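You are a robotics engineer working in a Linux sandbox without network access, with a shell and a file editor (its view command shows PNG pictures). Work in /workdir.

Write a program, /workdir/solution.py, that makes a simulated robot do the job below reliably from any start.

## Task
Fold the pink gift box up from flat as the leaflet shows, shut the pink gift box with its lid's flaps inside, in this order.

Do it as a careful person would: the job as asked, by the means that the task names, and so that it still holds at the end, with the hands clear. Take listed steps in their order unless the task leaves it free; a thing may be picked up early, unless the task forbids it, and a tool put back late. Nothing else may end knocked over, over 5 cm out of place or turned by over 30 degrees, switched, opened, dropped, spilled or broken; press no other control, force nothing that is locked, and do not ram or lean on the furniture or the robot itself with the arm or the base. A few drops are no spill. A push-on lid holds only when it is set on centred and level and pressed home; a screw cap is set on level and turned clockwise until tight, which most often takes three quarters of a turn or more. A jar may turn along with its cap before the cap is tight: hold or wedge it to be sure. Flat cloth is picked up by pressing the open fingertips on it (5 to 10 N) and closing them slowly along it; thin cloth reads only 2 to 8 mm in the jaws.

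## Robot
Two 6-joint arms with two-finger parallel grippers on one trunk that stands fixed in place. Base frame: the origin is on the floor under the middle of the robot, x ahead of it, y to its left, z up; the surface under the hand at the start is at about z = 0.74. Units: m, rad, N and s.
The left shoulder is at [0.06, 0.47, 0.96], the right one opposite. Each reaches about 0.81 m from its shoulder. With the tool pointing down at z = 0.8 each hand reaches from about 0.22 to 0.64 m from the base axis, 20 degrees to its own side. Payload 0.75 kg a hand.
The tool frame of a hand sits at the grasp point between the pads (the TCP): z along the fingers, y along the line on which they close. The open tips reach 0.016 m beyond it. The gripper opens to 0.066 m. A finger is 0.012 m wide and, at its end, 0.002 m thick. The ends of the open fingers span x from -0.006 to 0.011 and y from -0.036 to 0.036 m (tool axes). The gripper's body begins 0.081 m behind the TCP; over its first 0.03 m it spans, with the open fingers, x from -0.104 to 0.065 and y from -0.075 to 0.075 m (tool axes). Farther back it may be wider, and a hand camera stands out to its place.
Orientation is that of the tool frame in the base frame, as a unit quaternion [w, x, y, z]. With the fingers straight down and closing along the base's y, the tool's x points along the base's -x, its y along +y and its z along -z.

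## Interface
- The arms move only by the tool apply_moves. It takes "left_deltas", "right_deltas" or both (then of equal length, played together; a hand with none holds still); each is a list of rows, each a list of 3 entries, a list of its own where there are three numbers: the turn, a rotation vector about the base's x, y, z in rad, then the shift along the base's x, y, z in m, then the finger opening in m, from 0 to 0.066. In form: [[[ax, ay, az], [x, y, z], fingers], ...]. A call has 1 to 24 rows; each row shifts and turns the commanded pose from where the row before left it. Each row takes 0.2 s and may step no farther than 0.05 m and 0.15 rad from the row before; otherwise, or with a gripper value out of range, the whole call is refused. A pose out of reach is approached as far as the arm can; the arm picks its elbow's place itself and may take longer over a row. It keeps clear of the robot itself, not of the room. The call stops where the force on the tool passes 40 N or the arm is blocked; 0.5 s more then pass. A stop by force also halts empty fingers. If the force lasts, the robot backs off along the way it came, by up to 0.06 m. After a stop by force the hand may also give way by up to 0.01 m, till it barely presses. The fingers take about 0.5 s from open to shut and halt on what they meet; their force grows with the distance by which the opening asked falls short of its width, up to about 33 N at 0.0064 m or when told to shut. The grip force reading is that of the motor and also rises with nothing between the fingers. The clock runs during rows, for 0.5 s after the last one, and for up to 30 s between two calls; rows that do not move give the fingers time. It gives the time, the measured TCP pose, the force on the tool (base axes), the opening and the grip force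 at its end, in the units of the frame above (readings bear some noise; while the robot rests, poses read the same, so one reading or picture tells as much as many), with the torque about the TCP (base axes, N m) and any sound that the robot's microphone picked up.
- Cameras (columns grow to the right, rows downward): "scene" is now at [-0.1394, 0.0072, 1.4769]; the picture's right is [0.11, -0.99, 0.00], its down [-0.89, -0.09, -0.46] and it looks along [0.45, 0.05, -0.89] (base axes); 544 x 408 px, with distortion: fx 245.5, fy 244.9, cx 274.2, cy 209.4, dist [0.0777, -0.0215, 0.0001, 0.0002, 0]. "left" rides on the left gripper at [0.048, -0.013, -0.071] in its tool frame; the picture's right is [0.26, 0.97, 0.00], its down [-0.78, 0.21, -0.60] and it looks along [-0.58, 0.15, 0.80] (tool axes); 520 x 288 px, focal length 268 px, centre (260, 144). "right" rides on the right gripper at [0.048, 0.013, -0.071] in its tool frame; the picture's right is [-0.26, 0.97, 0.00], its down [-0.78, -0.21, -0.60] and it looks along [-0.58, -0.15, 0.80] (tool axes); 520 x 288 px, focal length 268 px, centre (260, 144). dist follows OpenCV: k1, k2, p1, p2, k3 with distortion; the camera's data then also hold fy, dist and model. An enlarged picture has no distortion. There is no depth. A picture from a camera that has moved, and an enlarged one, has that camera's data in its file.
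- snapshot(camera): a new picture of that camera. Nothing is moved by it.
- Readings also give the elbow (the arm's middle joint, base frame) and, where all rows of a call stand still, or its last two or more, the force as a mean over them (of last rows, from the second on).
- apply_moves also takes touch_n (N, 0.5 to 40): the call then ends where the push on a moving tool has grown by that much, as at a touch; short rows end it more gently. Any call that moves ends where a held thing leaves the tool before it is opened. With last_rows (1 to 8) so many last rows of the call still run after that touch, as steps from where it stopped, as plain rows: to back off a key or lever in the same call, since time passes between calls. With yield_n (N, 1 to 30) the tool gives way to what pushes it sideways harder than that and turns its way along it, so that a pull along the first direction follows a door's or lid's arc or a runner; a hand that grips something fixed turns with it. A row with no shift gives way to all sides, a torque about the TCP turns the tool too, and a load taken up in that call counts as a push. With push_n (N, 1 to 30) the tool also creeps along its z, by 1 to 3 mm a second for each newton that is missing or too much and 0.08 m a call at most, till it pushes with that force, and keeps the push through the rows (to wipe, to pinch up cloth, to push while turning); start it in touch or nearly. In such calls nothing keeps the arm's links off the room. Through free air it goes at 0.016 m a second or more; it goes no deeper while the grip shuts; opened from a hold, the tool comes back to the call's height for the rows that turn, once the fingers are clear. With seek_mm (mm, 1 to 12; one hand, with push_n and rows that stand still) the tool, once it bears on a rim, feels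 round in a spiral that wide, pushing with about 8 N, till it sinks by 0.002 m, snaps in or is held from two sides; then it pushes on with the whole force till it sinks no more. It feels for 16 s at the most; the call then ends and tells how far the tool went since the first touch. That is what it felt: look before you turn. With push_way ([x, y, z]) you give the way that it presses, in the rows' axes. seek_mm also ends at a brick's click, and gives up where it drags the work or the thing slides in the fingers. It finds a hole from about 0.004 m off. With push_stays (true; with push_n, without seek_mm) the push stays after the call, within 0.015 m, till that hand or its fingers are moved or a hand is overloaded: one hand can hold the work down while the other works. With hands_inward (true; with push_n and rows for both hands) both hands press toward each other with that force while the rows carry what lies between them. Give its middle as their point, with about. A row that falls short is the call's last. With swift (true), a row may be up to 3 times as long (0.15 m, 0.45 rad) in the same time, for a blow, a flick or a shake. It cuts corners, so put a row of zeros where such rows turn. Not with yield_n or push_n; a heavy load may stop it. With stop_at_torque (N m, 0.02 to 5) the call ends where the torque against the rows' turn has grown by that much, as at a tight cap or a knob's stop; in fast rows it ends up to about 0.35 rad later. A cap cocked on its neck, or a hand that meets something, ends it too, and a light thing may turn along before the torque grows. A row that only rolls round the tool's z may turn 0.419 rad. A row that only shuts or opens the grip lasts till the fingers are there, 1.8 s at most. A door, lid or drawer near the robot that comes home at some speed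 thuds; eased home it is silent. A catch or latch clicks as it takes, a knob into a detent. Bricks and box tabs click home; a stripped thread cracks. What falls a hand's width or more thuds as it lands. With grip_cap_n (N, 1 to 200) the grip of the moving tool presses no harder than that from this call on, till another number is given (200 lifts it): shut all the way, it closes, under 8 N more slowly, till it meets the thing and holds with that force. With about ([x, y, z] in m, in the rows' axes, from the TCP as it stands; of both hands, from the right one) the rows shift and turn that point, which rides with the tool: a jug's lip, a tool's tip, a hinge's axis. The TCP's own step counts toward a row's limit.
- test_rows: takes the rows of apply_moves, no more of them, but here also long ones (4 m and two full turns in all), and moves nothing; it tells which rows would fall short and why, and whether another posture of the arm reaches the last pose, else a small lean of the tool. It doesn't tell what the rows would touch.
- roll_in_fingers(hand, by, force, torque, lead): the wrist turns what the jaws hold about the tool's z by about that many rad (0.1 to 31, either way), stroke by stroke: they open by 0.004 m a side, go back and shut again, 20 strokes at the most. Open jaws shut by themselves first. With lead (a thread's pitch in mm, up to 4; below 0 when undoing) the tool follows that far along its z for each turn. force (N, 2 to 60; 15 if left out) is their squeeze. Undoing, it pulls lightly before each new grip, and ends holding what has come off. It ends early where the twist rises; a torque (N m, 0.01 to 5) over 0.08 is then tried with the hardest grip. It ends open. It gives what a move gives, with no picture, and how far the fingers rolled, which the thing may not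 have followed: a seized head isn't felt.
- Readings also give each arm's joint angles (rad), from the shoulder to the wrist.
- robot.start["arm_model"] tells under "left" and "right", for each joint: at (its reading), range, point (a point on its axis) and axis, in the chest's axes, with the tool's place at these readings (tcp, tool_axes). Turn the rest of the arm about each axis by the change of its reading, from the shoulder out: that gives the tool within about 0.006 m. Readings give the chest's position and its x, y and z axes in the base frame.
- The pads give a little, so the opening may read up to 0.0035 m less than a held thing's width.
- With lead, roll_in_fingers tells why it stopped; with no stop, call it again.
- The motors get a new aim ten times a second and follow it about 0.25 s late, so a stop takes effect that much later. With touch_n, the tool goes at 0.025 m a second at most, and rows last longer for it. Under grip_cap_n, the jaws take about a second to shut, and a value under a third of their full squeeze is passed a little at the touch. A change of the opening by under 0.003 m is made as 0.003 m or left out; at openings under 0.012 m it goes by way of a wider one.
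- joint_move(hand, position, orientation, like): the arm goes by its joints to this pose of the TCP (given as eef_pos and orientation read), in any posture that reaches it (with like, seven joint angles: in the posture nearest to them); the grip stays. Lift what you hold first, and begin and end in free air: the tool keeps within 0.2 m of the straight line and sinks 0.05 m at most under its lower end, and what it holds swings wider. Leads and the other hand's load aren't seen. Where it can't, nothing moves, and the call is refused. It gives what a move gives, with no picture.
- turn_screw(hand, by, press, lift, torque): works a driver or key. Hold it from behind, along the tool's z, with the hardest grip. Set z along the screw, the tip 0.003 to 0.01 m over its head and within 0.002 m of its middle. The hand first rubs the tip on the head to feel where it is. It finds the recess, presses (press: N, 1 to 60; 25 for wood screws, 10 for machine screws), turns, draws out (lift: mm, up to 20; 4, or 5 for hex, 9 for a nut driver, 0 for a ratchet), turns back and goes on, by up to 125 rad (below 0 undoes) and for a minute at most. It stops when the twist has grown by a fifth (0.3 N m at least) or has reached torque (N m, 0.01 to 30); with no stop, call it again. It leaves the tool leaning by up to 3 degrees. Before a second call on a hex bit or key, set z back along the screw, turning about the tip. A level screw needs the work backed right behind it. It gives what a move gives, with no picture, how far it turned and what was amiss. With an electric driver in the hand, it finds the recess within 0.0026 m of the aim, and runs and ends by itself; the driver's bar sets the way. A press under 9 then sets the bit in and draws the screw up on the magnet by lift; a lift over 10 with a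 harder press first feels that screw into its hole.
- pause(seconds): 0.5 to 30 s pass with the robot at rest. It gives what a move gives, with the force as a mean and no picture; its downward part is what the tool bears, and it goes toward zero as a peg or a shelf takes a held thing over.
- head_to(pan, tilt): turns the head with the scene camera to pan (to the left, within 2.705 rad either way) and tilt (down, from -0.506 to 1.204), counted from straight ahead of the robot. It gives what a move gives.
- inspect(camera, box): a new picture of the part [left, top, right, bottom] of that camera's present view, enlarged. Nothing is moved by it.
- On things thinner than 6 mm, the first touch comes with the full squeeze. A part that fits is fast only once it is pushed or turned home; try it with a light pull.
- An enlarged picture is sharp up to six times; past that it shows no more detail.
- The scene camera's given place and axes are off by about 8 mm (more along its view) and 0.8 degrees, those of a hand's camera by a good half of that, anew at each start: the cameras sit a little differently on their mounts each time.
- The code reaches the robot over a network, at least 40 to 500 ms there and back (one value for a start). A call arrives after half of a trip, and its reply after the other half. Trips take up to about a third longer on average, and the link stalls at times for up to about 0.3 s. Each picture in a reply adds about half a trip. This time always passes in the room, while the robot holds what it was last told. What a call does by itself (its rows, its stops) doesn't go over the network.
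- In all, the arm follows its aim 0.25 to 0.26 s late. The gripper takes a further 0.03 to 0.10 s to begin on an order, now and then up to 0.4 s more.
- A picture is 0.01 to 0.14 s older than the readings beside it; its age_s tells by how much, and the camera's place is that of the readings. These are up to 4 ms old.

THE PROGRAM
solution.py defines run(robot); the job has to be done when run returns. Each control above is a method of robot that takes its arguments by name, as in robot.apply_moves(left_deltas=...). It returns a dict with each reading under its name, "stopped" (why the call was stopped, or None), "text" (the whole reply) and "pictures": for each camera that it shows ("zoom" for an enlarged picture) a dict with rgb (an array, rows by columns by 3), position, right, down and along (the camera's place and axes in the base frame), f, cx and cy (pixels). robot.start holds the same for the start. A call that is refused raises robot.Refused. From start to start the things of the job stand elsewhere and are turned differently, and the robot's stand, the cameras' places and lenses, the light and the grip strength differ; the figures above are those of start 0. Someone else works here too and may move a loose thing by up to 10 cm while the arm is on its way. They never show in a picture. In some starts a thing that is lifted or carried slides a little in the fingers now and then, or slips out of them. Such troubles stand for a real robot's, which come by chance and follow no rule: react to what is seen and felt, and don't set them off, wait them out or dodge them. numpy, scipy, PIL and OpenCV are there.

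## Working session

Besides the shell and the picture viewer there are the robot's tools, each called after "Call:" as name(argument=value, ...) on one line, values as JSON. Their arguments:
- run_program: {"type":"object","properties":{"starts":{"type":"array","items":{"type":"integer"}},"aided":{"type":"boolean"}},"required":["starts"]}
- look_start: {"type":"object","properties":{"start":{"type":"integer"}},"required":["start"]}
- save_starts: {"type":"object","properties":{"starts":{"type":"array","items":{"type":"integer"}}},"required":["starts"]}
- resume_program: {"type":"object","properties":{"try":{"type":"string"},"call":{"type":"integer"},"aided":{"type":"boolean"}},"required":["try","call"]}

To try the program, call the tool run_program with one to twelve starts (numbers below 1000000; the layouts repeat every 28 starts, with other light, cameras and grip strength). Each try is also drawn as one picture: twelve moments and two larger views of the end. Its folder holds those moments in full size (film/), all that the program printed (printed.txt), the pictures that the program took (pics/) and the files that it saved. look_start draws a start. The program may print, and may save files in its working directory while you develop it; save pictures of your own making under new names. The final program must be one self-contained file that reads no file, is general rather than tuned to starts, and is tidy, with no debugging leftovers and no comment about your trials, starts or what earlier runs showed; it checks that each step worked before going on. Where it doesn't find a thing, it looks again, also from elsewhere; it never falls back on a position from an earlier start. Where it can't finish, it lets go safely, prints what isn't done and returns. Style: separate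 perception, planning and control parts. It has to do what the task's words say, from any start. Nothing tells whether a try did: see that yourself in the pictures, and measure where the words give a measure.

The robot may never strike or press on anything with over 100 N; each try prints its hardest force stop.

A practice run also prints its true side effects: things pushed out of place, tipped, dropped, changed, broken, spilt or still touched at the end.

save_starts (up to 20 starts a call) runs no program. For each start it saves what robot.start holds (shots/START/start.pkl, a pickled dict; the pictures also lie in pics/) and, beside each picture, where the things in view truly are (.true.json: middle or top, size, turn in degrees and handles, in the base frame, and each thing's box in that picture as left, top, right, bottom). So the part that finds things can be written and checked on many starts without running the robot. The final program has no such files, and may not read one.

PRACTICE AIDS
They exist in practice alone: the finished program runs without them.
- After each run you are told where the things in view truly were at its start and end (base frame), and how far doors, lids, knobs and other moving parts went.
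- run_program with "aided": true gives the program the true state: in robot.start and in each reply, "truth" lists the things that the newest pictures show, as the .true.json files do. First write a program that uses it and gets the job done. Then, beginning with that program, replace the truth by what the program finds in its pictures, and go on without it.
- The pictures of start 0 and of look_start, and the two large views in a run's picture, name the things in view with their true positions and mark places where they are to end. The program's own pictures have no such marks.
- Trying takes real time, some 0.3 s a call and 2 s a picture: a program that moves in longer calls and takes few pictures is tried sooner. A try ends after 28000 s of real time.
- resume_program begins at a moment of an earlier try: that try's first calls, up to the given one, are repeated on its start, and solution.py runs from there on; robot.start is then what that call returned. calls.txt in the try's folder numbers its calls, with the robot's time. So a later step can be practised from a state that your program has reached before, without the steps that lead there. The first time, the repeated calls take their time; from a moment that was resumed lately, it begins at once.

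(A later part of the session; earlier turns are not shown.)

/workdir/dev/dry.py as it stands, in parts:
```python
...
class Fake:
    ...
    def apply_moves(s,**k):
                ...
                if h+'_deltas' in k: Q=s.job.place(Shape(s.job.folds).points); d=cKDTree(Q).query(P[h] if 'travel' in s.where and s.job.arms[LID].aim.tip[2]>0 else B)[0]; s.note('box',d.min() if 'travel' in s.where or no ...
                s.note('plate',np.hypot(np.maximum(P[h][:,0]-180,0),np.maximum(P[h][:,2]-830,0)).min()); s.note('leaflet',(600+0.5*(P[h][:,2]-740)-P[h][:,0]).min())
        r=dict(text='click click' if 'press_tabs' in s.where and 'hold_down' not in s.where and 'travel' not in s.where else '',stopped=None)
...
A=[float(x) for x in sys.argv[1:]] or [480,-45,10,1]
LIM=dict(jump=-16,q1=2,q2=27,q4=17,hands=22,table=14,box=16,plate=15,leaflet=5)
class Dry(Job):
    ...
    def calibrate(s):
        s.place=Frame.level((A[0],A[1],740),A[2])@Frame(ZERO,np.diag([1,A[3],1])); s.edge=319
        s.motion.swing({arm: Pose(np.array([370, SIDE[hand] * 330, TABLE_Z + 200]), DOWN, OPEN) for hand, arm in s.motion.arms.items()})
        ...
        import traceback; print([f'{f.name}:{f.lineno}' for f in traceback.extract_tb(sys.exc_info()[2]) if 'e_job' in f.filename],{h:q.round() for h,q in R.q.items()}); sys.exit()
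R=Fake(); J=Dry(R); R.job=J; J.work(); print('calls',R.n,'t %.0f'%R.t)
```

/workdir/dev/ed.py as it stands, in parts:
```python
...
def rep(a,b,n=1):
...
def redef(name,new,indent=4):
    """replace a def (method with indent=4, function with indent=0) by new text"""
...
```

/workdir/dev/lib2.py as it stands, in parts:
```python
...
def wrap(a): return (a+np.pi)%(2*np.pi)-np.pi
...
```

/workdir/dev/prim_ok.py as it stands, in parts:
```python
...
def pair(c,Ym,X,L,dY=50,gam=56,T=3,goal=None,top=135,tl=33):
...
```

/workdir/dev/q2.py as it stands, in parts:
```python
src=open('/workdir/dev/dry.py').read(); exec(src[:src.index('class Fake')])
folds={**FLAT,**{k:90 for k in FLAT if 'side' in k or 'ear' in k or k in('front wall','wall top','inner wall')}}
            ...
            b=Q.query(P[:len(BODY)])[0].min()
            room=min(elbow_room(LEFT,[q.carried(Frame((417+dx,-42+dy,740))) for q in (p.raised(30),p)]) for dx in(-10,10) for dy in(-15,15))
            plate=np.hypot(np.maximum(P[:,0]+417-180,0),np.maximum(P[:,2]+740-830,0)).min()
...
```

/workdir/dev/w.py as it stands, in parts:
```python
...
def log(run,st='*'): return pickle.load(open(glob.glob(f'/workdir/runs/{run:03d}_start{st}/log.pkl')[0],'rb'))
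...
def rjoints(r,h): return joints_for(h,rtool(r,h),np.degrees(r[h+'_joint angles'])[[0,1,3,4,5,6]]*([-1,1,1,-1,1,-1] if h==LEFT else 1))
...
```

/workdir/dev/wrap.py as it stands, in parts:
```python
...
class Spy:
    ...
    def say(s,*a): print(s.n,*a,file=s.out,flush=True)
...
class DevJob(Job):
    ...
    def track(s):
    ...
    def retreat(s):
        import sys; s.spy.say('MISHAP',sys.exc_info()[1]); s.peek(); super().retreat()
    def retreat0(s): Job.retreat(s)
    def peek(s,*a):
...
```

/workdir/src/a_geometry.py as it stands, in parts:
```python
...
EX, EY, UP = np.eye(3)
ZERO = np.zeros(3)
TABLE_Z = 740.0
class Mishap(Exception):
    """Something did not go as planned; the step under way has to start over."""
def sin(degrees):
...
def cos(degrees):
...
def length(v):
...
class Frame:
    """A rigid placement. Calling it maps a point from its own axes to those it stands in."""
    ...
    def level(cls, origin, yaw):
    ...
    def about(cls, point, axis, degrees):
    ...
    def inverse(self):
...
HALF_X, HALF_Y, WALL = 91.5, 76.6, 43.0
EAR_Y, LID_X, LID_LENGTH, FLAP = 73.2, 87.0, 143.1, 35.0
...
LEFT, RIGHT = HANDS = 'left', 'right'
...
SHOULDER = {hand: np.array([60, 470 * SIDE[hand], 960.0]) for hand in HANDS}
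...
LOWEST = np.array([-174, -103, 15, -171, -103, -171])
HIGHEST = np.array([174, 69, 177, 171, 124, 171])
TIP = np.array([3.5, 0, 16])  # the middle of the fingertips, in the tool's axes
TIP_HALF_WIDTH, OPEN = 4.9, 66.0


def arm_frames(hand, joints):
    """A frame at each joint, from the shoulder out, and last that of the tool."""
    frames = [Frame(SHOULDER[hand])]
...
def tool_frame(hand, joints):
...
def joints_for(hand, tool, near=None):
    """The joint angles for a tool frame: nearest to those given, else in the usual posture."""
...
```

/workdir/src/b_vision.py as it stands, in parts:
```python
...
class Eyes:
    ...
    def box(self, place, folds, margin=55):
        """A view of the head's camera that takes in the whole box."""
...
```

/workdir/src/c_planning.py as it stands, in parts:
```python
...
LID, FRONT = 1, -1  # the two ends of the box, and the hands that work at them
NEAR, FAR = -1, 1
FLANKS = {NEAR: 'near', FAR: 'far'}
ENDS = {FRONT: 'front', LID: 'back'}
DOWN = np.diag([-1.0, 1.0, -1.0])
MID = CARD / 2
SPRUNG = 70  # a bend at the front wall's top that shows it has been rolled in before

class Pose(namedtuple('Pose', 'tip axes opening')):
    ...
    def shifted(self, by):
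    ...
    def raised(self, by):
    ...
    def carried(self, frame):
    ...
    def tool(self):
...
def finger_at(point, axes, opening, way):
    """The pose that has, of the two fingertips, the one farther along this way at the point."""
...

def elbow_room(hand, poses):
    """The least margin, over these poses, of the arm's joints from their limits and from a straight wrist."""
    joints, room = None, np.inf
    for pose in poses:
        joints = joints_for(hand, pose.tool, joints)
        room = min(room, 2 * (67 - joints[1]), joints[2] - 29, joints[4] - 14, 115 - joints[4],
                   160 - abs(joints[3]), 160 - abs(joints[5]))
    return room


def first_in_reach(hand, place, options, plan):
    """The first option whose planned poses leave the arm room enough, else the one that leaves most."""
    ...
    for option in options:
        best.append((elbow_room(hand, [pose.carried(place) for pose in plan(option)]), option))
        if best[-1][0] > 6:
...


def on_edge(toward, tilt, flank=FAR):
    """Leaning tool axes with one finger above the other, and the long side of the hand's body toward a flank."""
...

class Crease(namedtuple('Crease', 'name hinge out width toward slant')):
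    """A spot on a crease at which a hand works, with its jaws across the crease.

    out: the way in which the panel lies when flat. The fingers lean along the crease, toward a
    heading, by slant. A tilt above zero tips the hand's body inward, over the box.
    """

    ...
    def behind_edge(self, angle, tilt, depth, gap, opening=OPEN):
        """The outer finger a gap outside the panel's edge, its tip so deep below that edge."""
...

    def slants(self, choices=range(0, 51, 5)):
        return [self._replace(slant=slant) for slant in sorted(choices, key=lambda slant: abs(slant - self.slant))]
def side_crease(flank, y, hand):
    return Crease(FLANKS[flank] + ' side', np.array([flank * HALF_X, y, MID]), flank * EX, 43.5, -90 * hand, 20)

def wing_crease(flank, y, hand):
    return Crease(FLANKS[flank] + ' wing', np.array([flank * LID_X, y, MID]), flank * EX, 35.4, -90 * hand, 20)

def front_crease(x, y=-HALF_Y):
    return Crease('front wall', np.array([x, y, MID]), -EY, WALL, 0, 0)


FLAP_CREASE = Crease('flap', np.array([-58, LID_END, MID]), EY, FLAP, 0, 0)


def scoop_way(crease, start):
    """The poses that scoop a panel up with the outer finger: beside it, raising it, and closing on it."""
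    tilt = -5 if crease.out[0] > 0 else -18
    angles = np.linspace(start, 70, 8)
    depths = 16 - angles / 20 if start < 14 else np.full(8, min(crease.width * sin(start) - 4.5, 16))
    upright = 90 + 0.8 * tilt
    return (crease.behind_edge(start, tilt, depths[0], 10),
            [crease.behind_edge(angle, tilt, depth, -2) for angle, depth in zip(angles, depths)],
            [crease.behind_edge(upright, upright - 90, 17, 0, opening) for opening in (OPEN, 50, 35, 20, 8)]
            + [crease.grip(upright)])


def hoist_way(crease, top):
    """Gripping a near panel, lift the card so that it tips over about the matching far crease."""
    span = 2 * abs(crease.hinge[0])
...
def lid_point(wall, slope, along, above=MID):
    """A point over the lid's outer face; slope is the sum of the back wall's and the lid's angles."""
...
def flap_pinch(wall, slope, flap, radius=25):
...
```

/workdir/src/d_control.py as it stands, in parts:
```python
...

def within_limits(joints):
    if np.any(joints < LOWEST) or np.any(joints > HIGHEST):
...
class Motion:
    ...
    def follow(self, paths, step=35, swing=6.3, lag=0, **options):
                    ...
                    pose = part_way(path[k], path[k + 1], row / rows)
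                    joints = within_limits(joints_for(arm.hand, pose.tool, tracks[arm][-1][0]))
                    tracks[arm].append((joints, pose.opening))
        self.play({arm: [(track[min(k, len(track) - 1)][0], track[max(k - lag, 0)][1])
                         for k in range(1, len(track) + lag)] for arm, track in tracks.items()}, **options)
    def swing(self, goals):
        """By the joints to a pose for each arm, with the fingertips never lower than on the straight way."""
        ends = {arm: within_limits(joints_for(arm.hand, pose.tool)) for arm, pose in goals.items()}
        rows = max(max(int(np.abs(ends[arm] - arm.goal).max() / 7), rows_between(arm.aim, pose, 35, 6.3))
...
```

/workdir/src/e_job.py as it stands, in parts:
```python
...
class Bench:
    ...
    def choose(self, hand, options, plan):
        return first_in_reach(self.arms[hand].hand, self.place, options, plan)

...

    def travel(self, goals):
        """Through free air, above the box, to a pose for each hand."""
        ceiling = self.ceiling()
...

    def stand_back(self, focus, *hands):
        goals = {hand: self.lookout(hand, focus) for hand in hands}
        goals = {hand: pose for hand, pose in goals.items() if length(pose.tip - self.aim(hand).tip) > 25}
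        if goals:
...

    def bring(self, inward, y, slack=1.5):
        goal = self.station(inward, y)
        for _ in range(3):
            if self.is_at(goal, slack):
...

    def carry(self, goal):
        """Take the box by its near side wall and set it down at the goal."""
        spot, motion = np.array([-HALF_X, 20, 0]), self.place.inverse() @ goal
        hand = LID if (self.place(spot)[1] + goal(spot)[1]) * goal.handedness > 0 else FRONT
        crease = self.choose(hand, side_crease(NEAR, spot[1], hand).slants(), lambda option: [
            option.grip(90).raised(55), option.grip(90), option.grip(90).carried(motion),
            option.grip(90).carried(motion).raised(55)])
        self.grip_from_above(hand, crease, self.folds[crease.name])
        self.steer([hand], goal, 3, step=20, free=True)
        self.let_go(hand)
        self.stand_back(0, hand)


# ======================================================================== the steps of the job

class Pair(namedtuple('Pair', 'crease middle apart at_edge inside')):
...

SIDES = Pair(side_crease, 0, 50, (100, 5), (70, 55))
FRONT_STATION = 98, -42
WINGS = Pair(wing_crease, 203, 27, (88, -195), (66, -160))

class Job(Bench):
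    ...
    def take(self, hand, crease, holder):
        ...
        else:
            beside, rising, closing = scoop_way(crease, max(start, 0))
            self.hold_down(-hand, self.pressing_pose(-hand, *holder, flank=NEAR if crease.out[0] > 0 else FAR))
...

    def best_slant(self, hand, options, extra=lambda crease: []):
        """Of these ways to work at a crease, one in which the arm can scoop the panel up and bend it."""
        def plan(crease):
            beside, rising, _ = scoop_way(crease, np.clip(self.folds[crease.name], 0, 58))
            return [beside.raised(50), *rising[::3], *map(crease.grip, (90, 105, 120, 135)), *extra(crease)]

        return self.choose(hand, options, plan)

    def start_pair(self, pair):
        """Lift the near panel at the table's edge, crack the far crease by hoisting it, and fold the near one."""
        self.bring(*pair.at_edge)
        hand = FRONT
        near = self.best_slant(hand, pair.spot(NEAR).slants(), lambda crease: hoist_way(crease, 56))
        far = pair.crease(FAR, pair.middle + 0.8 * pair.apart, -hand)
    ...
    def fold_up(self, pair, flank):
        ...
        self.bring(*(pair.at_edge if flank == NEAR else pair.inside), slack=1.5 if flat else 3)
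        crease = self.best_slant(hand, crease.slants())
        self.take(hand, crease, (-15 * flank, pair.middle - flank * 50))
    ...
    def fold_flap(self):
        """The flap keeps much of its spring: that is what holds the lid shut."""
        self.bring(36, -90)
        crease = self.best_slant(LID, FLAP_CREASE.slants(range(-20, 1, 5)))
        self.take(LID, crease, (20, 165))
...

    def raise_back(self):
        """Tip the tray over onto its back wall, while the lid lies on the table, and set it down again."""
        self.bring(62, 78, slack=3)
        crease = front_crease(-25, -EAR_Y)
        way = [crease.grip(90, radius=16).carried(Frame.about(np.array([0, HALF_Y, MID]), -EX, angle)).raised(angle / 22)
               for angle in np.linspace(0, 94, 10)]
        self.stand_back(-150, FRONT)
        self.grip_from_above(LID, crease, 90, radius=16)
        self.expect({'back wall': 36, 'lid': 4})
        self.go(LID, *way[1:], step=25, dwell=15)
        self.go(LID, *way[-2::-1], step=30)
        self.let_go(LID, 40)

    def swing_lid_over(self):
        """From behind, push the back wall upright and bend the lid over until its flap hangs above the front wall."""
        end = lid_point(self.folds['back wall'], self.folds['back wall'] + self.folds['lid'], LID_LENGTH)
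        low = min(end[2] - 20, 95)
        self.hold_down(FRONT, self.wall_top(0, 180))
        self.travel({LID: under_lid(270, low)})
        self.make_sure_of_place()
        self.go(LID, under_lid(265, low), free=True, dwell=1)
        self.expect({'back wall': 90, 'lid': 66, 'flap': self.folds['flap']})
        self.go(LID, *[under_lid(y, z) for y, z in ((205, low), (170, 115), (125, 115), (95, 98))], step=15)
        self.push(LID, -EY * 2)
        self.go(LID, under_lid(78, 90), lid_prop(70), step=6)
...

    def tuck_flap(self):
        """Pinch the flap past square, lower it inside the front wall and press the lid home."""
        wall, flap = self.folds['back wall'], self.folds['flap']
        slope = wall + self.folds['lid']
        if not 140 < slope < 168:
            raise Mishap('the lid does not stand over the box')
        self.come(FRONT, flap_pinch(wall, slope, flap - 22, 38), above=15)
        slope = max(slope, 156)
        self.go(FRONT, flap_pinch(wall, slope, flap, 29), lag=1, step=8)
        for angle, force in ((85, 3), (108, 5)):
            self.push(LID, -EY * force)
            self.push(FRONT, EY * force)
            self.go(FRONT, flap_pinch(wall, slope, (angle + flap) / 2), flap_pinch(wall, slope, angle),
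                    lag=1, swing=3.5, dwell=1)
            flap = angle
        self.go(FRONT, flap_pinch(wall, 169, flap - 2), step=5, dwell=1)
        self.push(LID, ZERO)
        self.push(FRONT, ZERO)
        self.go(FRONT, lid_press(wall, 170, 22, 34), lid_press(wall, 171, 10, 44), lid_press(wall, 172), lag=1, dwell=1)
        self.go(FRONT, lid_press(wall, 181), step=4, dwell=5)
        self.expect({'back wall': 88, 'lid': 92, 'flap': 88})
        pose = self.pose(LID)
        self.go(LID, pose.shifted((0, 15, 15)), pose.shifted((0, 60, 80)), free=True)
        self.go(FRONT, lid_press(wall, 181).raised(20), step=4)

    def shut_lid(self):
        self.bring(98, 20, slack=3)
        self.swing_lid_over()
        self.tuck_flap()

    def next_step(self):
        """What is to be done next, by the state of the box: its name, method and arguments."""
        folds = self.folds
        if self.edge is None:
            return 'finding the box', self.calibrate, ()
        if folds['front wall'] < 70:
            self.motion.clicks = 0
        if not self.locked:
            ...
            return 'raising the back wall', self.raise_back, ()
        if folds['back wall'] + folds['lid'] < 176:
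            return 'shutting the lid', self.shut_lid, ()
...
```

View /tmp/m.png

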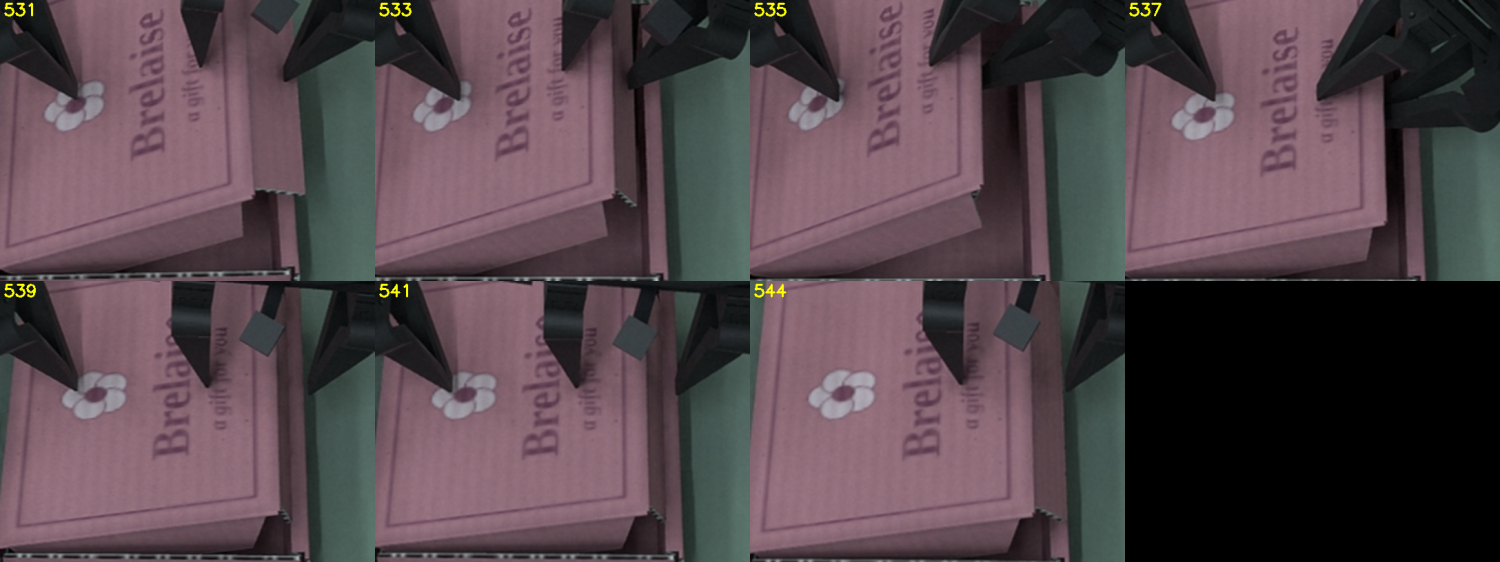

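```bash
cd /workdir && python3 - <<'E'
exec(open('/workdir/dev/ed.py').read())
# --- the robot's trunk
rep("TIP_HALF_WIDTH, OPEN = 4.9, 66.0\n","""TIP_HALF_WIDTH, OPEN = 4.9, 66.0
HAND_BODY = np.array([(x, side * y, z) for x, y in ((-104, 22), (0, 75), (65, 28)) for side in (-1, 1)
                      for z in (-81, -111)])
TRUNK = 177.0  # the robot lets no part of a hand come nearer than this x
""")
redef('elbow_room','''
def elbow_room(hand, poses):
    """The least margin, over these poses, from the joints' limits, a straight wrist and the robot's trunk."""
    joints, room = None, np.inf
    for pose in poses:
        joints = joints_for(hand, pose.tool, joints)
        room = min(room, 2 * (67 - joints[1]), joints[2] - 29, joints[4] - 14, 115 - joints[4],
                   160 - abs(joints[3]), 160 - abs(joints[5]), pose.tool(HAND_BODY)[:, 0].min() - TRUNK)
    return room
''',indent=0)
rep("class Crease(namedtuple('Crease', 'name hinge out width toward slant')):","class Crease(namedtuple('Crease', 'name hinge out width toward slant rake', defaults=(0, 0, 18))):")
rep('''    heading, by slant. A tilt above zero tips the hand's body inward, over the box.
''','''    heading, by slant. A tilt above zero tips the hand's body inward, over the box; to scoop the
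    panel up, it is tipped outward by rake.
''')
rep('''    return Crease(FLANKS[flank] + ' side', np.array([flank * HALF_X, y, MID]), flank * EX, 43.5, -90 * hand, 20)''',
    '''    hinge = np.array([flank * HALF_X, y, MID])
    return Crease(FLANKS[flank] + ' side', hinge, flank * EX, 43.5, -90 * hand, 20, RAKE[flank])''')
rep('''    return Crease(FLANKS[flank] + ' wing', np.array([flank * LID_X, y, MID]), flank * EX, 35.4, -90 * hand, 20)''',
    '''    hinge = np.array([flank * LID_X, y, MID])
    return Crease(FLANKS[flank] + ' wing', hinge, flank * EX, 35.4, -90 * hand, 20, RAKE[flank])''')
rep("-EY, WALL, 0, 0)","-EY, WALL)")
rep("EY, FLAP, 0, 0)","EY, FLAP)")
rep("ENDS = {FRONT: 'front', LID: 'back'}\n","ENDS = {FRONT: 'front', LID: 'back'}\nRAKE = {NEAR: 18, FAR: 5}\n")
redef('scoop_way','''
def scoop_way(crease, start):
    """The poses that scoop a panel up with the outer finger: beside it, raising it, and closing on it."""
    tilt, angles = -crease.rake, np.linspace(start, 70, 8)
    upright = 90 + 0.8 * tilt
    if start < 14:
        depths, gap = crease.rake * (0.89 - angles / 360), 3.7 + 0.35 * crease.rake
    else:
        depths, gap = np.full(8, min(crease.width * sin(start) - 4.5, 16)), 10
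    return (crease.behind_edge(start, tilt, depths[0], gap),
            [crease.behind_edge(angle, tilt, depth, -2) for angle, depth in zip(angles, depths)],
            [crease.behind_edge(upright, upright - 90, 17, 0, opening) for opening in (OPEN, 50, 35, 20, 8)]
            + [crease.grip(upright)])
''',indent=0)
redef('best_slant','''
    def best_slant(self, hand, options, extra=lambda crease: []):
        """Of these ways to work at a crease, one in which the arm can scoop the panel up and bend it."""
        def plan(crease):
            beside, rising, _ = scoop_way(crease, np.clip(self.folds[crease.name], 0, 58))
            return [beside.raised(50), beside, *rising[::3], *map(crease.grip, (90, 105, 120, 135)), *extra(crease)]

        return self.choose(hand, [option._replace(rake=min(option.rake, rake))
                                  for rake in (18, 14, 10) for option in options], plan)
''')
redef('station','''
    def station(self, inward, y, leeway=35):
        """The box square to the table, its middle so far in from the edge; by leeway farther, if that is close."""
        side, x = self.place.handedness, self.edge + inward + np.clip(310 - self.edge, 0, leeway)
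        return Frame((x, side * y, self.place.origin[2]), np.diag([1, side, 1]))
''')
rep('''    def bring(self, inward, y, slack=1.5):
        goal = self.station(inward, y)
''','''    def bring(self, *station, slack=1.5):
        goal = self.station(*station)
''')
rep("SIDES = Pair(side_crease, 0, 50, (100, 5), (70, 55))\nFRONT_STATION = 98, -42\nWINGS = Pair(wing_crease, 203, 27, (88, -195), (66, -160))",
    "SIDES = Pair(side_crease, 0, 50, (100, 5, 17), (70, 55))\nWINGS = Pair(wing_crease, 203, 27, (88, -195, 17), (66, -160))\nFRONT_STATION, FLAP_STATION, BACK_STATION, LID_STATION = (98, -42), (36, -90, 0), (62, 78), (98, 20)")
rep("self.bring(36, -90)","self.bring(*FLAP_STATION)")
rep("self.bring(98, 20, slack=3)","self.bring(*LID_STATION, slack=3)")
# --- back wall
redef('raise_back','''
    def raise_back(self):
        """Tip the tray over onto its back wall and set it down again.

        Its hinge is kept on the table and drawn along, or else the lid's crease would give instead.
        """
        self.bring(*BACK_STATION, slack=3)
        crease = front_crease(-25, -EAR_Y)
        grip = crease.grip(90, radius=16)
        way = [grip.carried(Frame.about(np.array([0, HALF_Y, MID]), -EX, angle))
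               .shifted((0, -angle / 5, -min(angle / 2, 9) * cos(angle))) for angle in np.linspace(0, 94, 10)]
        self.stand_back(-150, FRONT)
        self.grip_from_above(LID, crease, 90, radius=16)
        self.expect({'back wall': 36, 'lid': self.folds['lid']})
        self.push(LID, -UP * 2)
        self.go(LID, *way[1:], step=25, dwell=15)
        self.push(LID, ZERO)
        self.go(LID, *[pose.raised(5) for pose in way[-2:0:-1]], step=30)
        goal = self.station(*LID_STATION)
        grip = grip.carried(self.place.inverse() @ goal)
        self.go(LID, grip.raised(8), grip, step=20, swing=4, dwell=1)
        self.place = goal
        self.let_go(LID, 40)
''')
rep('''        spot, motion = np.array([-HALF_X, 20, 0]), self.place.inverse() @ goal
        hand = LID if (self.place(spot)[1] + goal(spot)[1]) * goal.handedness > 0 else FRONT
''','''        spot, motion = np.array([-HALF_X, 20, 0]), self.place.inverse() @ goal
        hand = LID if (self.place(spot)[1] + goal(spot)[1]) * goal.handedness > 0 else FRONT
        if self.folds['back wall'] > 25:
            hand, spot[1] = FRONT, -35
''')
# --- lid
rep('''    def travel(self, goals):
''','''    def home_in(self, hand, pose, beyond=ZERO, **options):
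        """Go to a pose and, while the loaded hand comes to rest off it, aim farther beyond it; gives how far."""
        for _ in range(4):
            self.go(hand, pose.shifted(beyond), dwell=2, **options)
            miss = (pose.tip - self.pose(hand).tip) * [0, 1, 1]
            if length(miss / [1, 3, 1.5]) < 1:
                break
            beyond = np.clip(beyond + 0.8 * miss, -12, 12)
        return self.aim(hand).tip - pose.tip

    def travel(self, goals):
''')
redef('tuck_flap','''
    def tuck_flap(self):
        """Pinch the flap past square, lower it inside the front wall, and draw the finger out over that wall."""
        wall, flap = self.folds['back wall'], self.folds['flap']
        slope = wall + self.folds['lid']
        if not 140 < slope < 170:
            raise Mishap('the lid does not stand over the box')
        self.come(FRONT, flap_pinch(wall, slope, flap - 22, 38), above=15)
        slope = max(slope, 156)
        self.go(FRONT, flap_pinch(wall, slope, flap, 29), lag=1, step=8)
        for angle, force in ((85, 2), (110, 3.5)):
            self.push(LID, -EY * force)
            self.push(FRONT, (EY - 0.6 * UP) * force)
            self.go(FRONT, flap_pinch(wall, slope, (angle + flap) / 2), flap_pinch(wall, slope, angle),
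                    lag=1, swing=3.5, dwell=1)
            flap = angle
        self.assume({'back wall': SHUT_WALL, 'lid': slope - SHUT_WALL, 'flap': flap})
        self.track()
        beyond = self.home_in(FRONT, flap_pinch(SHUT_WALL, slope, flap))
        beyond = self.home_in(FRONT, flap_pinch(SHUT_WALL, 170, flap, 23), beyond, step=5)
        self.push(LID, -EY * 2)
        self.push(FRONT, EY - UP * 3)
        self.go(FRONT, lid_press(173.5, 20, 25).shifted(beyond / 2), lid_press(175.5, 10, 36), lid_press(177),
                lag=1, swing=4, dwell=1)
        self.push(LID, ZERO)
        pose = self.pose(LID)
        self.go(LID, pose.shifted((0, 15, 15)), pose.shifted((0, 60, 80)), free=True)

    def press_lid(self):
        """Press the lid flush, and leave it straight upward in case it follows."""
        self.expect({'back wall': SHUT_WALL, 'lid': 180 - SHUT_WALL, 'flap': SHUT_WALL})
        self.push(FRONT, -UP * 3)
        self.home_in(FRONT, lid_press(181), step=4)
        self.push(FRONT, ZERO)
        self.go(FRONT, lid_press(181).raised(20), step=4)
        self.go(FRONT, lid_press(181).raised(120), free=True)
''')
rep('''        self.swing_lid_over()
        self.tuck_flap()
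''','''        if self.folds['back wall'] + self.folds['lid'] < 169:
            self.swing_lid_over()
            self.tuck_flap()
        else:
            self.come(FRONT, lid_press(168))
        self.press_lid()
''')
redef('lid_press','''
def lid_press(slope, tilt=5, opening=52):
    """One fingertip on the lid close to its end, the other beyond that end."""
    return finger_at(lid_point(SHUT_WALL, slope, LID_LENGTH - 20), on_edge(90, tilt), opening, EY)
''',indent=0)
rep("SPRUNG = 70  #","SHUT_WALL = 87  # the back wall's angle once the lid's wings have hooked in behind the ears\nSPRUNG = 70  #")
rep("if folds['back wall'] + folds['lid'] < 176:","if folds['back wall'] + folds['lid'] < 177.5:")
E
python3 - <<'E'
import re
s=open('/workdir/dev/wrap.py').read()
s=s.replace("s.spy.say('MISHAP',sys.exc_info()[1]); s.peek()","s.spy.say('MISHAP',str(sys.exc_info()[1])[:90],'/'.join(f'{f.name}:{f.lineno}' for f in traceback.extract_tb(sys.exc_info()[2])[1:4])); s.peek()")
open('/workdir/dev/wrap.py','w').write(s)
s=open('/workdir/dev/dry.py').read()
s=s.replace("s.edge=319","s.edge=(A+[319])[4]").replace("np.hypot(np.maximum(P[h][:,0]-180,0),np.maximum(P[h][:,2]-830,0)).min()","np.where(P[h][:,2]<860,P[h][:,0]-177,99).min()").replace("(600+0.5*","(600+(s.job.edge or 319)-319+0.5*").replace("plate=15","plate=8")
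open('/workdir/dev/dry.py','w').write(s)
E
python3 dev/dry.py; echo; python3 dev/dry.py 430 -38 9 1 268; echo;  python3 dev/dry.py 430 38 -9 -1 262
```

```text
rolling the front wall in | box=2@travel:157/come:161/bend_front_over:429[lfinger]
raising the far wing | hands=18@shut_on_card:190/take:323/fold_up:371[d405,cam,1/9]
While raising the back wall: a pose is out of reach.
['attempt:664', 'raise_back:552', 'go:131', 'together:127'] {'left': array([-55.,  44.,  73.,  -7.,  54., -51.]), 'right': array([ 24.,   6., 114.,  11.,  57., -72.])}

raising the sides | plate=2@come:164/take:317/start_pair:353
rolling the front wall in | box=2@travel:157/come:161/bend_front_over:429[lfinger] plate=-2@let_go:198/roll_front:483/attempt:664 hands=16@travel:157/press_tabs:491/roll_front:482[d405,wrist,5/14]
raising the wings | plate=3@come:164/take:317/start_pair:353
raising the lid's flap | plate=-40@let_go:198/carry:282/bring:237
While raising the back wall: a pose is out of reach.
['attempt:664', 'raise_back:552', 'go:131', 'together:127'] {'left': array([-56.,  42.,  76.,  -7.,  53., -52.]), 'right': array([ 24.,   6., 114.,  11.,  57., -72.])}

raising the sides | q4=15@come:164/take:317/start_pair:353 plate=-4@come:164/take:317/start_pair:353
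rolling the front wall in | plate=-8@let_go:198/roll_front:483/attempt:664 box=2@travel:157/come:161/bend_front_over:429[rfinger] hands=17@travel:157/press_tabs:491/roll_front:482[wrist,d405,5/14]
raising the wings | plate=-3@come:164/take:317/start_pair:353
raising the lid's flap | plate=-46@let_go:198/carry:282/bring:237
While raising the back wall: a pose is out of reach.
['attempt:664', 'raise_back:552', 'go:131', 'together:127'] {'left': array([-24.,   6., 114., -11.,  57.,  72.]), 'right': array([57., 42., 78.,  7., 52., 53.])}
```

```bash
cd /workdir && python3 - <<'E'
exec(open('/workdir/dev/ed.py').read())
rep('''        goal = self.station(*LID_STATION)
        grip = grip.carried(self.place.inverse() @ goal)
        self.go(LID, grip.raised(8), grip, step=20, swing=4, dwell=1)
        self.place = goal
        self.let_go(LID, 40)
''','''        self.let_go(LID, 40)
''')
rep("self.go(LID, *[pose.raised(5) for pose in way[-2:0:-1]], step=30)","self.go(LID, *[pose.raised(5) for pose in way[-2:0:-1]], grip, step=30)")
rep("leeway=35","leeway=45")
redef('elbow_room','''
def elbow_room(arm, poses):
    """The least margin, over these poses, from the joints' limits, a straight wrist and the robot's trunk."""
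    joints, room = None, np.inf
    for pose in poses:
        joints = joints_for(arm.hand, pose.tool, joints)
        nearest = tool_frame(arm.hand, joints - arm.offsets)(HAND_BODY)[:, 0].min()
        room = min(room, 2 * (67 - joints[1]), joints[2] - 29, joints[4] - 14, 115 - joints[4],
                   160 - abs(joints[3]), 160 - abs(joints[5]), 3 + nearest - TRUNK)
    return room
''',indent=0)
rep("def first_in_reach(hand, place, options, plan):","def first_in_reach(arm, place, options, plan):")
rep("best.append((elbow_room(hand, [","best.append((elbow_room(arm, [")
rep("first_in_reach(self.arms[hand].hand, self.place","first_in_reach(self.arms[hand], self.place")
rep("for rake in (18, 14, 10) for","for rake in (18, 14, 11, 8) for")
redef('carry','''
    def carry(self, goal):
        """Take the box by a side wall, clear of a raised lid, and set it down at the goal."""
        y, motion = -35 if self.folds['back wall'] > 25 else 20, self.place.inverse() @ goal
        hand = LID if y > 0 and (self.place(EY * y)[1] + goal(EY * y)[1]) * goal.handedness > 0 else FRONT
        options = [option for flank, which in FLANKS.items() if self.folds[which + ' side'] > 55
                   for option in side_crease(flank, y, hand).slants()]
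        crease = self.choose(hand, options, lambda option: [
            option.grip(90).raised(55), option.grip(90), option.grip(90).carried(motion),
            option.grip(90).carried(motion).raised(55)])
        self.grip_from_above(hand, crease, self.folds[crease.name])
        self.steer([hand], goal, 3, step=20, free=True)
        self.let_go(hand)
        self.stand_back(0, hand)
''')
E
sed -i 's/P\[h\]\[:,2\]<860/P[h][:,2]<845/' dev/dry.py
python3 dev/dry.py; echo; python3 dev/dry.py 430 -38 9 1 268; echo;  python3 dev/dry.py 430 38 -9 -1 262; echo;  python3 dev/dry.py 490 -38 -9 1 330
```

```text
rolling the front wall in | box=2@travel:157/come:161/bend_front_over:429[lfinger]
raising the far wing | hands=18@shut_on_card:190/take:323/fold_up:371[d405,cam,1/9]
raising the back wall | hands=19@travel:157/come:161/gfa:205[d405,d405,11/14]
calls 383 t 794

rolling the front wall in | box=2@travel:157/come:161/bend_front_over:429[lfinger] hands=15@travel:157/press_tabs:491/roll_front:482[d405,wrist,5/14]
raising the back wall | hands=9@travel:157/come:161/gfa:205[d405,d405,11/14]
calls 375 t 780

raising the sides | plate=2@come:164/take:317/start_pair:353
rolling the front wall in | box=2@travel:157/come:161/bend_front_over:429[rfinger] hands=16@travel:157/press_tabs:491/roll_front:482[wrist,d405,5/14]
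raising the wings | plate=3@come:164/take:317/start_pair:353
raising the back wall | hands=7@travel:157/come:161/gfa:205[d405,d405,11/14]
calls 375 t 780

rolling the front wall in | box=2@travel:157/come:161/bend_front_over:429[lfinger]
raising the wings | table=2@bend:333/start_pair:364/attempt:660 box=1@come:164/take:317/start_pair:353[rcam]
raising the far wing | hands=18@shut_on_card:190/take:323/fold_up:371[d405,cam,1/9]
raising the back wall | hands=11@travel:157/come:161/gfa:205[d405,d405,11/14]
calls 384 t 795
```

```bash
cd /workdir && cat > dev/q3.py <<'E'
exec(open('/workdir/dev/w.py').read())
def rooms(hand,poses):
    j=None; R=[]
    for p in poses:
        j=joints_for(hand,p.tool,j); R.append([2*(67-j[1]),j[2]-29,j[4]-14,115-j[4],160-abs(j[3]),160-abs(j[5]),3+p.tool(HAND_BODY)[:,0].min()-TRUNK,p.tool(HAND_BODY)[:,2].min()-740])
    return np.array(R).min(0).round()
for edge in (312,320,330):
  for y in (-195,-215):
    place=Frame((edge+88,y,740)); print(edge,y)
    for slant in (0,10,20,30,40,50):
        c=WINGS.spot(NEAR)._replace(slant=slant); b,r,_=scoop_way(c,0)
        P=[b.raised(50),b,*r[::3],*map(c.grip,(90,105,120,135)),*hoist_way(c,56)]
        print('  ',slant,rooms(RIGHT,[p.carried(place) for p in P]))
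E
python3 dev/q3.py
```

```text
312 -195
   0 [-33. -18.  32.   0. 125. 118.  18.  30.]
   10 [-10.   7.  17.  17. 122. 112.  19.  29.]
   20 [  7.  26.   1.  30. 115. 103.  20.  26.]
   30 [ 17.  39. -89. 110.  -1.  35.  23.  22.]
   40 [ 23.  50.  -3.  47.   6. -30.  27.  15.]
   50 [  26.   58.   13.   50.   10. -116.   32.   -1.]
312 -215
   0 [-30. -14.  29.   1. 126. 115.  18.  30.]
   10 [  0.  17.  14.  20. 123. 109.  19.  29.]
   20 [ 13.  32.  -2.  32. 116. 100.  20.  26.]
   30 [ 21.  44. -89. 112.   8.  40.  23.  22.]
   40 [ 27.  54.  -0.  46.   6. -31.  27.  15.]
   50 [  29.   62.   16.   50.   11. -113.   32.   -1.]
320 -195
   0 [-33. -18.  33.   0. 125. 118.  26.  30.]
   10 [-15.   1.  17.  14. 122. 112.  27.  29.]
   20 [  4.  23.   1.  29. 115. 104.  28.  26.]
   30 [ 15.  36. -90. 109.   2.  37.  31.  22.]
   40 [ 21.  47.  -3.  46.   9. -27.  35.  15.]
   50 [  24.   56.   13.   50.   12. -117.   40.   -1.]
320 -215
   0 [-34. -18.  30.  -1. 126. 115.  26.  30.]
   10 [ -4.  13.  14.  18. 123. 109.  27.  29.]
   20 [ 10.  29.  -2.  30. 116. 101.  28.  26.]
   30 [ 19.  41. -90. 111.   8.  40.  31.  22.]
   40 [ 25.  52.  -0.  46.   9. -29.  35.  15.]
   50 [  27.   60.   15.   49.   13. -114.   40.   -1.]
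330 -195
   0 [-33. -18.  33.  -0. 126. 119.  36.  30.]
   10 [-27. -11.  17.   9. 121. 112.  37.  29.]
   20 [ -0.  18.   1.  27. 116. 104.  38.  26.]
   30 [ 12.  33. -13.  37.  65.  30.  41.  22.]
   40 [ 19.  45.  -2.  45.  14. -24.  45.  15.]
   50 [ 22.  54.  13.  49.  15. -27.  50.  -1.]
330 -215
   0 [-33. -18.  30.  -1. 126. 115.  36.  30.]
   10 [ -9.   8.  14.  16. 123. 109.  37.  29.]
   20 [  7.  26.  -1.  28. 116. 101.  38.  26.]
   30 [ 17.  38. -91. 110.   8.  41.  41.  22.]
   40 [ 22.  49.  -0.  44.  13. -26.  45.  15.]
   50 [  25.   57.   15.   48.   15. -116.   50.   -1.]
```

```bash
cd /workdir && python3 - <<'E'
exec(open('/workdir/dev/ed.py').read())
redef('elbow_room','''
def trunk_room(arm, pose):
    return tool_frame(arm.hand, joints_for(arm.hand, pose.tool) - arm.offsets)(HAND_BODY)[:, 0].min() - TRUNK


def elbow_room(arm, poses):
    """The least margin, over these poses, from the joints' limits, a straight wrist, the table and the trunk."""
    joints, room = None, np.inf
    for pose in poses:
        joints = joints_for(arm.hand, pose.tool, joints)
        room = min(room, 2 * (67 - joints[1]), joints[2] - 29, joints[4] - 14, 115 - joints[4],
                   160 - abs(joints[3]), 160 - abs(joints[5]),
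                   pose.tool(HAND_BODY)[:, 2].min() - TABLE_Z - 12, trunk_room(arm, pose) + 3)
    return room
''',indent=0)
redef('best_slant','''
    def best_slant(self, hand, crease, slants=SLANTS, extra=lambda crease: []):
        """A way to work at a crease in which the arm can scoop the panel up and bend it."""
        start = np.clip(self.folds[crease.name], 0, 58)

        def plan(option):
            beside, rising, _ = scoop_way(option, start)
            return [beside, beside.raised(50), *rising[::3], *map(option.grip, (90, 105, 120, 135)), *extra(option)]

        while crease.rake > 8 and trunk_room(self.arms[hand], plan(crease)[0].carried(self.place)) < 4:
            crease = crease._replace(rake=crease.rake - 2)
        return self.choose(hand, crease.slants(slants), plan)
''')
rep("def slants(self, choices=range(0, 51, 5)):","def slants(self, choices=SLANTS):")
rep("RAKE = {NEAR: 18, FAR: 5}\n","RAKE = {NEAR: 18, FAR: 5}\nSLANTS = range(0, 51, 5)\n")
rep("self.best_slant(hand, pair.spot(NEAR).slants(), lambda crease: hoist_way(crease, 56))","self.best_slant(hand, pair.spot(NEAR), extra=lambda crease: hoist_way(crease, 56))")
rep("self.best_slant(hand, crease.slants())","self.best_slant(hand, crease)")
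rep("self.best_slant(LID, FLAP_CREASE.slants(range(-20, 1, 5)))","self.best_slant(LID, FLAP_CREASE, range(-20, 1, 5))")
rep('''        self.grip_from_above(hand, crease, self.folds[crease.name])
        self.steer(''','''        self.stand_back(-hand * 100, -hand, within=80)
        self.grip_from_above(hand, crease, self.folds[crease.name])
        self.steer(''')
rep("def stand_back(self, focus, *hands):","def stand_back(self, focus, *hands, within=25):")
rep("- self.aim(hand).tip) > 25}","- self.aim(hand).tip) > within}")
E
cat > dev/mc.py <<'E'
"""Monte-Carlo dry runs: mc.py FROM TO"""
import sys; a,b=map(int,sys.argv[1:3]); sys.argv=sys.argv[:1]
src=open('/workdir/dev/dry.py').read(); exec(src[:src.index('R=Fake()')])
LIM.update(jump=-25,q1=0,q2=22,q4=6,hands=13,table=10,box=-1,plate=0,leaflet=0)
class MC(Dry):
    def jog(s,k): s.place=s.place@Frame.level(rng.normal(size=3)*[2*k,3*k,0],rng.normal()*k)
    def track(s): s.jog(0.5)
    def read_creases(s,h):
        s.jog(1.6)
    def retreat(s):
        import traceback; print('  OUT',[f'{f.name}:{f.lineno}' for f in traceback.extract_tb(sys.exc_info()[2]) if 'e_job' in f.filename][1:],{h:q.round() for h,q in R.q.items()}); raise KeyError
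for seed in range(a,b):
    rng=np.random.default_rng(seed); near=seed%4==3; hand=rng.choice([1,-1]); A=[rng.uniform(440,495)-45*near,hand*rng.uniform(-110,0),rng.uniform(-22,22),hand,319-50*near+rng.normal()*4.5]
    print(seed,np.round(A)); R=Fake(); J=MC(R); R.job=J
    try: J.work()
    except KeyError: pass
E
(python3 dev/mc.py 0 12 > /tmp/a.txt &  python3 dev/mc.py 12 24 > /tmp/b.txt; wait); cat /tmp/a.txt /tmp/b.txt | cut -c1-230
```

```text
0 [455. 105. -21.  -1. 317.]
1 [492. -94.  20.   1. 323.]
2 [456.  20. -18.  -1. 327.]
3 [408.  22.   4.  -1. 267.]
4 [468.   3. -18.  -1. 312.]
5 [484.  53.  -9.  -1. 324.]
6 [459. -69.  -6.   1. 313.]
7 [444.  25. -12.  -1. 267.]
8 [494.  75.  13.  -1. 309.]
9 [456. -44.  12.   1. 324.]
10 [451.  19. -15.  -1. 318.]
11 [422. -44. -21.   1. 268.]
12 [492.  89. -14.  -1. 326.]
13 [487.  21. -10.  -1. 325.]
14 [460. -33.  16.   1. 317.]
15 [440.  72. -20.  -1. 271.]
16 [464. 100.  -7.  -1. 327.]
17 [449.  49.  -6.  -1. 310.]
18 [479.  79. -18.  -1. 328.]
19 [446.  80. -19.  -1. 272.]
20 [465.  97.   1.  -1. 321.]
21 [473. -32. -18.   1. 319.]
22 [451. 100.   7.  -1. 326.]
23 [430. -96. -17.   1. 271.]
```

```bash
cd /workdir && python3 - <<'E'
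exec(open('/workdir/dev/w.py').read())
for e in log(72,10):
    if 84<=e['n']<=103:
        if 'left_eef_pos' in e['r']: print(e['n'],(np.array(e['r']['right_eef_pos'])*1000-[0,0,740]).round(),rjoints(e['r'],RIGHT).round(),round(e['r']['right_gripper_width']*1000))
        elif e.get('true'): print(e['n'],np.round(e['true'][0]),e['belief'][0].round())
E
```

```text
84 [424.   2.   2.   0.] [427.   6. 740.]
85 [311. -55.  16.] [ 62.  35. 105. -22.  21. -14.] 66
86 [311. -50.   8.] [ 62.  37. 104. -24.  20. -12.] 66
87 [321. -50.   9.] [ 61.  37. 102. -20.  21. -17.] 66
88 [350. -50.  49.] [ 58.  34.  98. -13.  28. -27.] 66
89 [326. -48.  41.] [ 59.  34. 100.  -9.  27. -29.] 2
90 [335. -46.  41.] [ 54.  38.  91.  13.  41. -48.] 2
91 [335. -46.  42.] [ 54.  38.  91.  13.  41. -49.] 2
92 [336. -46.  41.] [ 54.  38.  90.  13.  41. -49.] 2
93 [425.   4.   2.   0.] [428.   5. 740.]
94 [336. -46.  41.] [ 54.  38.  90.  13.  41. -49.] 2
95 [336. -46.  42.] [ 54.  38.  90.  13.  42. -49.] 2
96 [336. -46.  42.] [ 54.  38.  90.  13.  42. -49.] 2
97 [404. -39. 182.] [ 48.  37.  62.  10.  74. -46.] 3
98 [404. -39. 182.] [ 48.  37.  62.  10.  74. -46.] 3
99 [419. -47. 179.] [ 46.  38.  61.  10.  73. -48.] 2
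100 [417. -45. 179.] [ 47.  38.  61.  10.  73. -48.] 2
101 [338. -47.  41.] [ 53.  38.  89.  13.  43. -48.] 2
102 [428.   3.   2.   0.] [430.   7. 740.]
103 [336. -44.  39.] [ 54.  39.  89.  13.  44. -49.] 30
```

```bash
cd /workdir && python3 - <<'E'
exec(open('/workdir/dev/ed.py').read())
redef('within_limits','''
def reach_for(hand, pose, near=None):
    """The joint angles for a pose, or for one a little nearer where the arm can't stretch so far."""
    inward = (SHOULDER[hand] - pose.tip) * [1, 1, 0]
    for short in range(13):
        joints = joints_for(hand, pose.shifted(inward / length(inward) * short).tool, near)
        if np.all(joints > LOWEST) and np.all(joints < HIGHEST):
            return joints
    raise Mishap('a pose is out of reach')
''',indent=0)
rep('''                    joints = within_limits(joints_for(arm.hand, pose.tool, tracks[arm][-1][0]))
                    tracks[arm].append((joints, pose.opening))
''','''                    tracks[arm].append((reach_for(arm.hand, pose, tracks[arm][-1][0]), pose.opening))
''')
rep("within_limits(joints_for(arm.hand, pose.tool)) for","reach_for(arm.hand, pose) for")
rep("joints[4] - 14, 115","joints[4] - 10, 115")
E
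python3 dev/dry.py;  python3 dev/dry.py 490 -38 -9 1 330; grep -n '== \(raising the back\|shutting\)' runs/072_start1[0345]/out.txt | cut -c1-80; dev/mk watch=shutting,back from=72:13:471,72:15:453,72:14:485,72:10:529
```

```text
rolling the front wall in | box=2@travel:157/come:161/bend_front_over:433[lfinger]
raising the wings | q4=15@come:164/take:318/start_pair:357
calls 389 t 806
raising the sides | q4=12@come:164/take:318/start_pair:357
rolling the front wall in | box=2@travel:157/come:161/bend_front_over:433[lfinger]
raising the wings | q4=15@come:164/take:318/start_pair:357
calls 390 t 806
runs/072_start10/out.txt:43:500 == raising the back wall t=991
runs/072_start10/out.txt:45:529 == shutting the lid t=1054
runs/072_start10/out.txt:60:591 == shutting the lid t=1185
runs/072_start13/out.txt:41:471 == raising the back wall t=820
runs/072_start13/out.txt:46:500 == raising the back wall t=864
runs/072_start13/out.txt:51:530 == raising the back wall t=916
runs/072_start13/out.txt:56:560 == raising the back wall t=970
runs/072_start13/out.txt:61:590 == raising the back wall t=1030
runs/072_start14/out.txt:39:452 == raising the back wall t=821
runs/072_start14/out.txt:42:485 == shutting the lid t=882
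runs/072_start14/out.txt:57:551 == shutting the lid t=997
runs/072_start14/out.txt:65:590 == shutting the lid t=1067
runs/072_start14/out.txt:79:637 == shutting the lid t=1162
runs/072_start15/out.txt:40:453 == raising the back wall t=985
runs/072_start15/out.txt:45:480 == raising the back wall t=1042
runs/072_start15/out.txt:50:498 == raising the back wall t=1090
runs/072_start15/out.txt:55:516 == raising the back wall t=1140
runs/072_start15/out.txt:57:548 == shutting the lid t=1226
runs/072_start15/out.txt:72:614 == shutting the lid t=1373
runs/072_start15/out.txt:92:707 == shutting the lid t=1560
runs/072_start15/out.txt:98:732 == shutting the lid t=1611
```

Call:
resume_program(try="072_start13", call=471, aided=true)

```text
start 13: the program ran to its end; ended at 1199 s after 214 calls; force stops 3, the hardest at 41 N; side effects: none; picture: runs/075_start13/film.png
truly, at the start (base frame, m): pink gift box middle [0.454, -0.03, 0.741], turned 18.0 degrees; pink gift box left lid wing middle [0.296, 0.123, 0.741], turned to 0.0 degrees (shut 90.0, open 0.0); pink gift box left back ear middle [0.316, 0.028, 0.741], turned to 0.0 degrees (shut 90.0, open 0.0); pink gift box lid middle [0.395, 0.152, 0.741], turned to 0.0 degrees (shut 90.0, open 0.0); pink gift box back wall middle [0.423, 0.064, 0.741], turned to -0.0 degrees (shut 90.0, open 0.0); pink gift box lid flap middle [0.368, 0.237, 0.741], turned to 0.0 degrees (shut 90.0, open 0.0); pink gift box left side middle [0.346, -0.065, 0.741], turned to 0.0 degrees (shut 90.0, open 0.0); pink gift box right lid wing middle [0.492, 0.187, 0.741], turned to 0.0 degrees (shut 90.0, open 0.0); pink gift box right back ear middle [0.531, 0.098, 0.741], turned to 0.0 degrees (shut 90.0,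 open 0.0); pink gift box left front ear middle [0.377, -0.16, 0.741], turned to -0.0 degrees (shut 90.0, open 0.0); pink gift box right side middle [0.561, 0.005, 0.741], turned to 0.0 degrees (shut 90.0, open 0.0); pink gift box front wall middle [0.484, -0.123, 0.741], turned to -0.0 degrees (shut 90.0, open 0.0); pink gift box wall top middle [0.491, -0.147, 0.741], turned to 0.0 degrees (shut 90.0, open 0.0); pink gift box inner wall middle [0.499, -0.17, 0.741], turned to 0.0 degrees (shut 90.0, open 0.0); pink gift box right front ear middle [0.592, -0.09, 0.741], turned to 0.0 degrees (shut 90.0, open 0.0); leaflet middle [0.745, 0.05, 0.873], turned -91.0 degrees
truly, at the end (base frame, m): pink gift box middle [0.408, 0.01, 0.741], turned -2.0 degrees; pink gift box wall top middle [0.406, -0.063, 0.785], turned to 88.9 degrees (shut 90.0, open 0.0); pink gift box front wall middle [0.406, -0.067, 0.763], turned to 89.3 degrees (shut 90.0, open 0.0); pink gift box lid flap middle [0.406, -0.055, 0.769], turned to 86.9 degrees (shut 90.0, open 0.0); pink gift box inner wall middle [0.406, -0.06, 0.764], turned to 90.1 degrees (shut 90.0, open 0.0); pink gift box back wall middle [0.411, 0.088, 0.763], turned to 87.1 degrees (shut 90.0, open 0.0); pink gift box left back ear middle [0.344, 0.086, 0.763], turned to 89.3 degrees (shut 90.0, open 0.0); pink gift box lid middle [0.409, 0.017, 0.785], turned to 92.4 degrees (shut 90.0, open 0.0); pink gift box left lid wing middle [0.324, 0.017, 0.769], turned to 98.7 degrees (shut 90.0, open 0.0); pink gift box left side middle [0.317, 0.013, 0.763], turned to 89.3 degrees (shut 90.0, open 0.0); pink gift box right lid wing middle [0.493, 0.011, 0.769], turned to 99.3 degrees (shut 90.0, open 0.0); pink gift box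 right side middle [0.5, 0.007, 0.763], turned to 89.3 degrees (shut 90.0, open 0.0); blue vent cap middle [0.495, 0.56, 0.748], turned -90.0 degrees; refill bottle middle [0.585, 0.56, 0.767], turned -90.0 degrees; leaflet middle [0.745, 0.05, 0.873], turned -91.0 degrees
truly, parts that move: pink gift box left lid wing turns from 90 (shut) to 0 (open) degrees: 0 at the start, -1.5 to 172 on the way, 98.7 at the end; pink gift box left back ear turns from 90 (shut) to 0 (open) degrees: 0 at the start, -1.4 to 153 on the way, 89.3 at the end; pink gift box lid turns from 90 (shut) to 0 (open) degrees: 0 at the start, -1.9 to 92.6 on the way, 92.4 at the end; pink gift box back wall turns from 90 (shut) to 0 (open) degrees: -0 at the start, -3.2 to 90.6 on the way, 87.1 at the end; pink gift box lid flap turns from 90 (shut) to 0 (open) degrees: 0 at the start, 0 to 135.9 on the way, 86.9 at the end; pink gift box left side turns from 90 (shut) to 0 (open) degrees: 0 at the start, 0 to 135.4 on the way, 89.3 at the end; pink gift box right lid wing turns from 90 (shut) to 0 (open) degrees: 0 at the start, -0.1 to 172 on the way, 99.3 at the end; pink gift box right back ear turns from 90 (shut) to 0 (open) degrees: 0 at the start, 0 to 146.6 on the way, 89.3 at the end
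While raising the back wall: a move was stopped in row 22 (left hand): the force on the tool passed its limit at 41 N.
While raising the back wall: a move was stopped in row 22 (left hand): the force on the tool passed its limit at 40 N.
While raising the back wall: a move was stopped in row 22 (left hand): the force on the tool passed its limit at 40 N.
```

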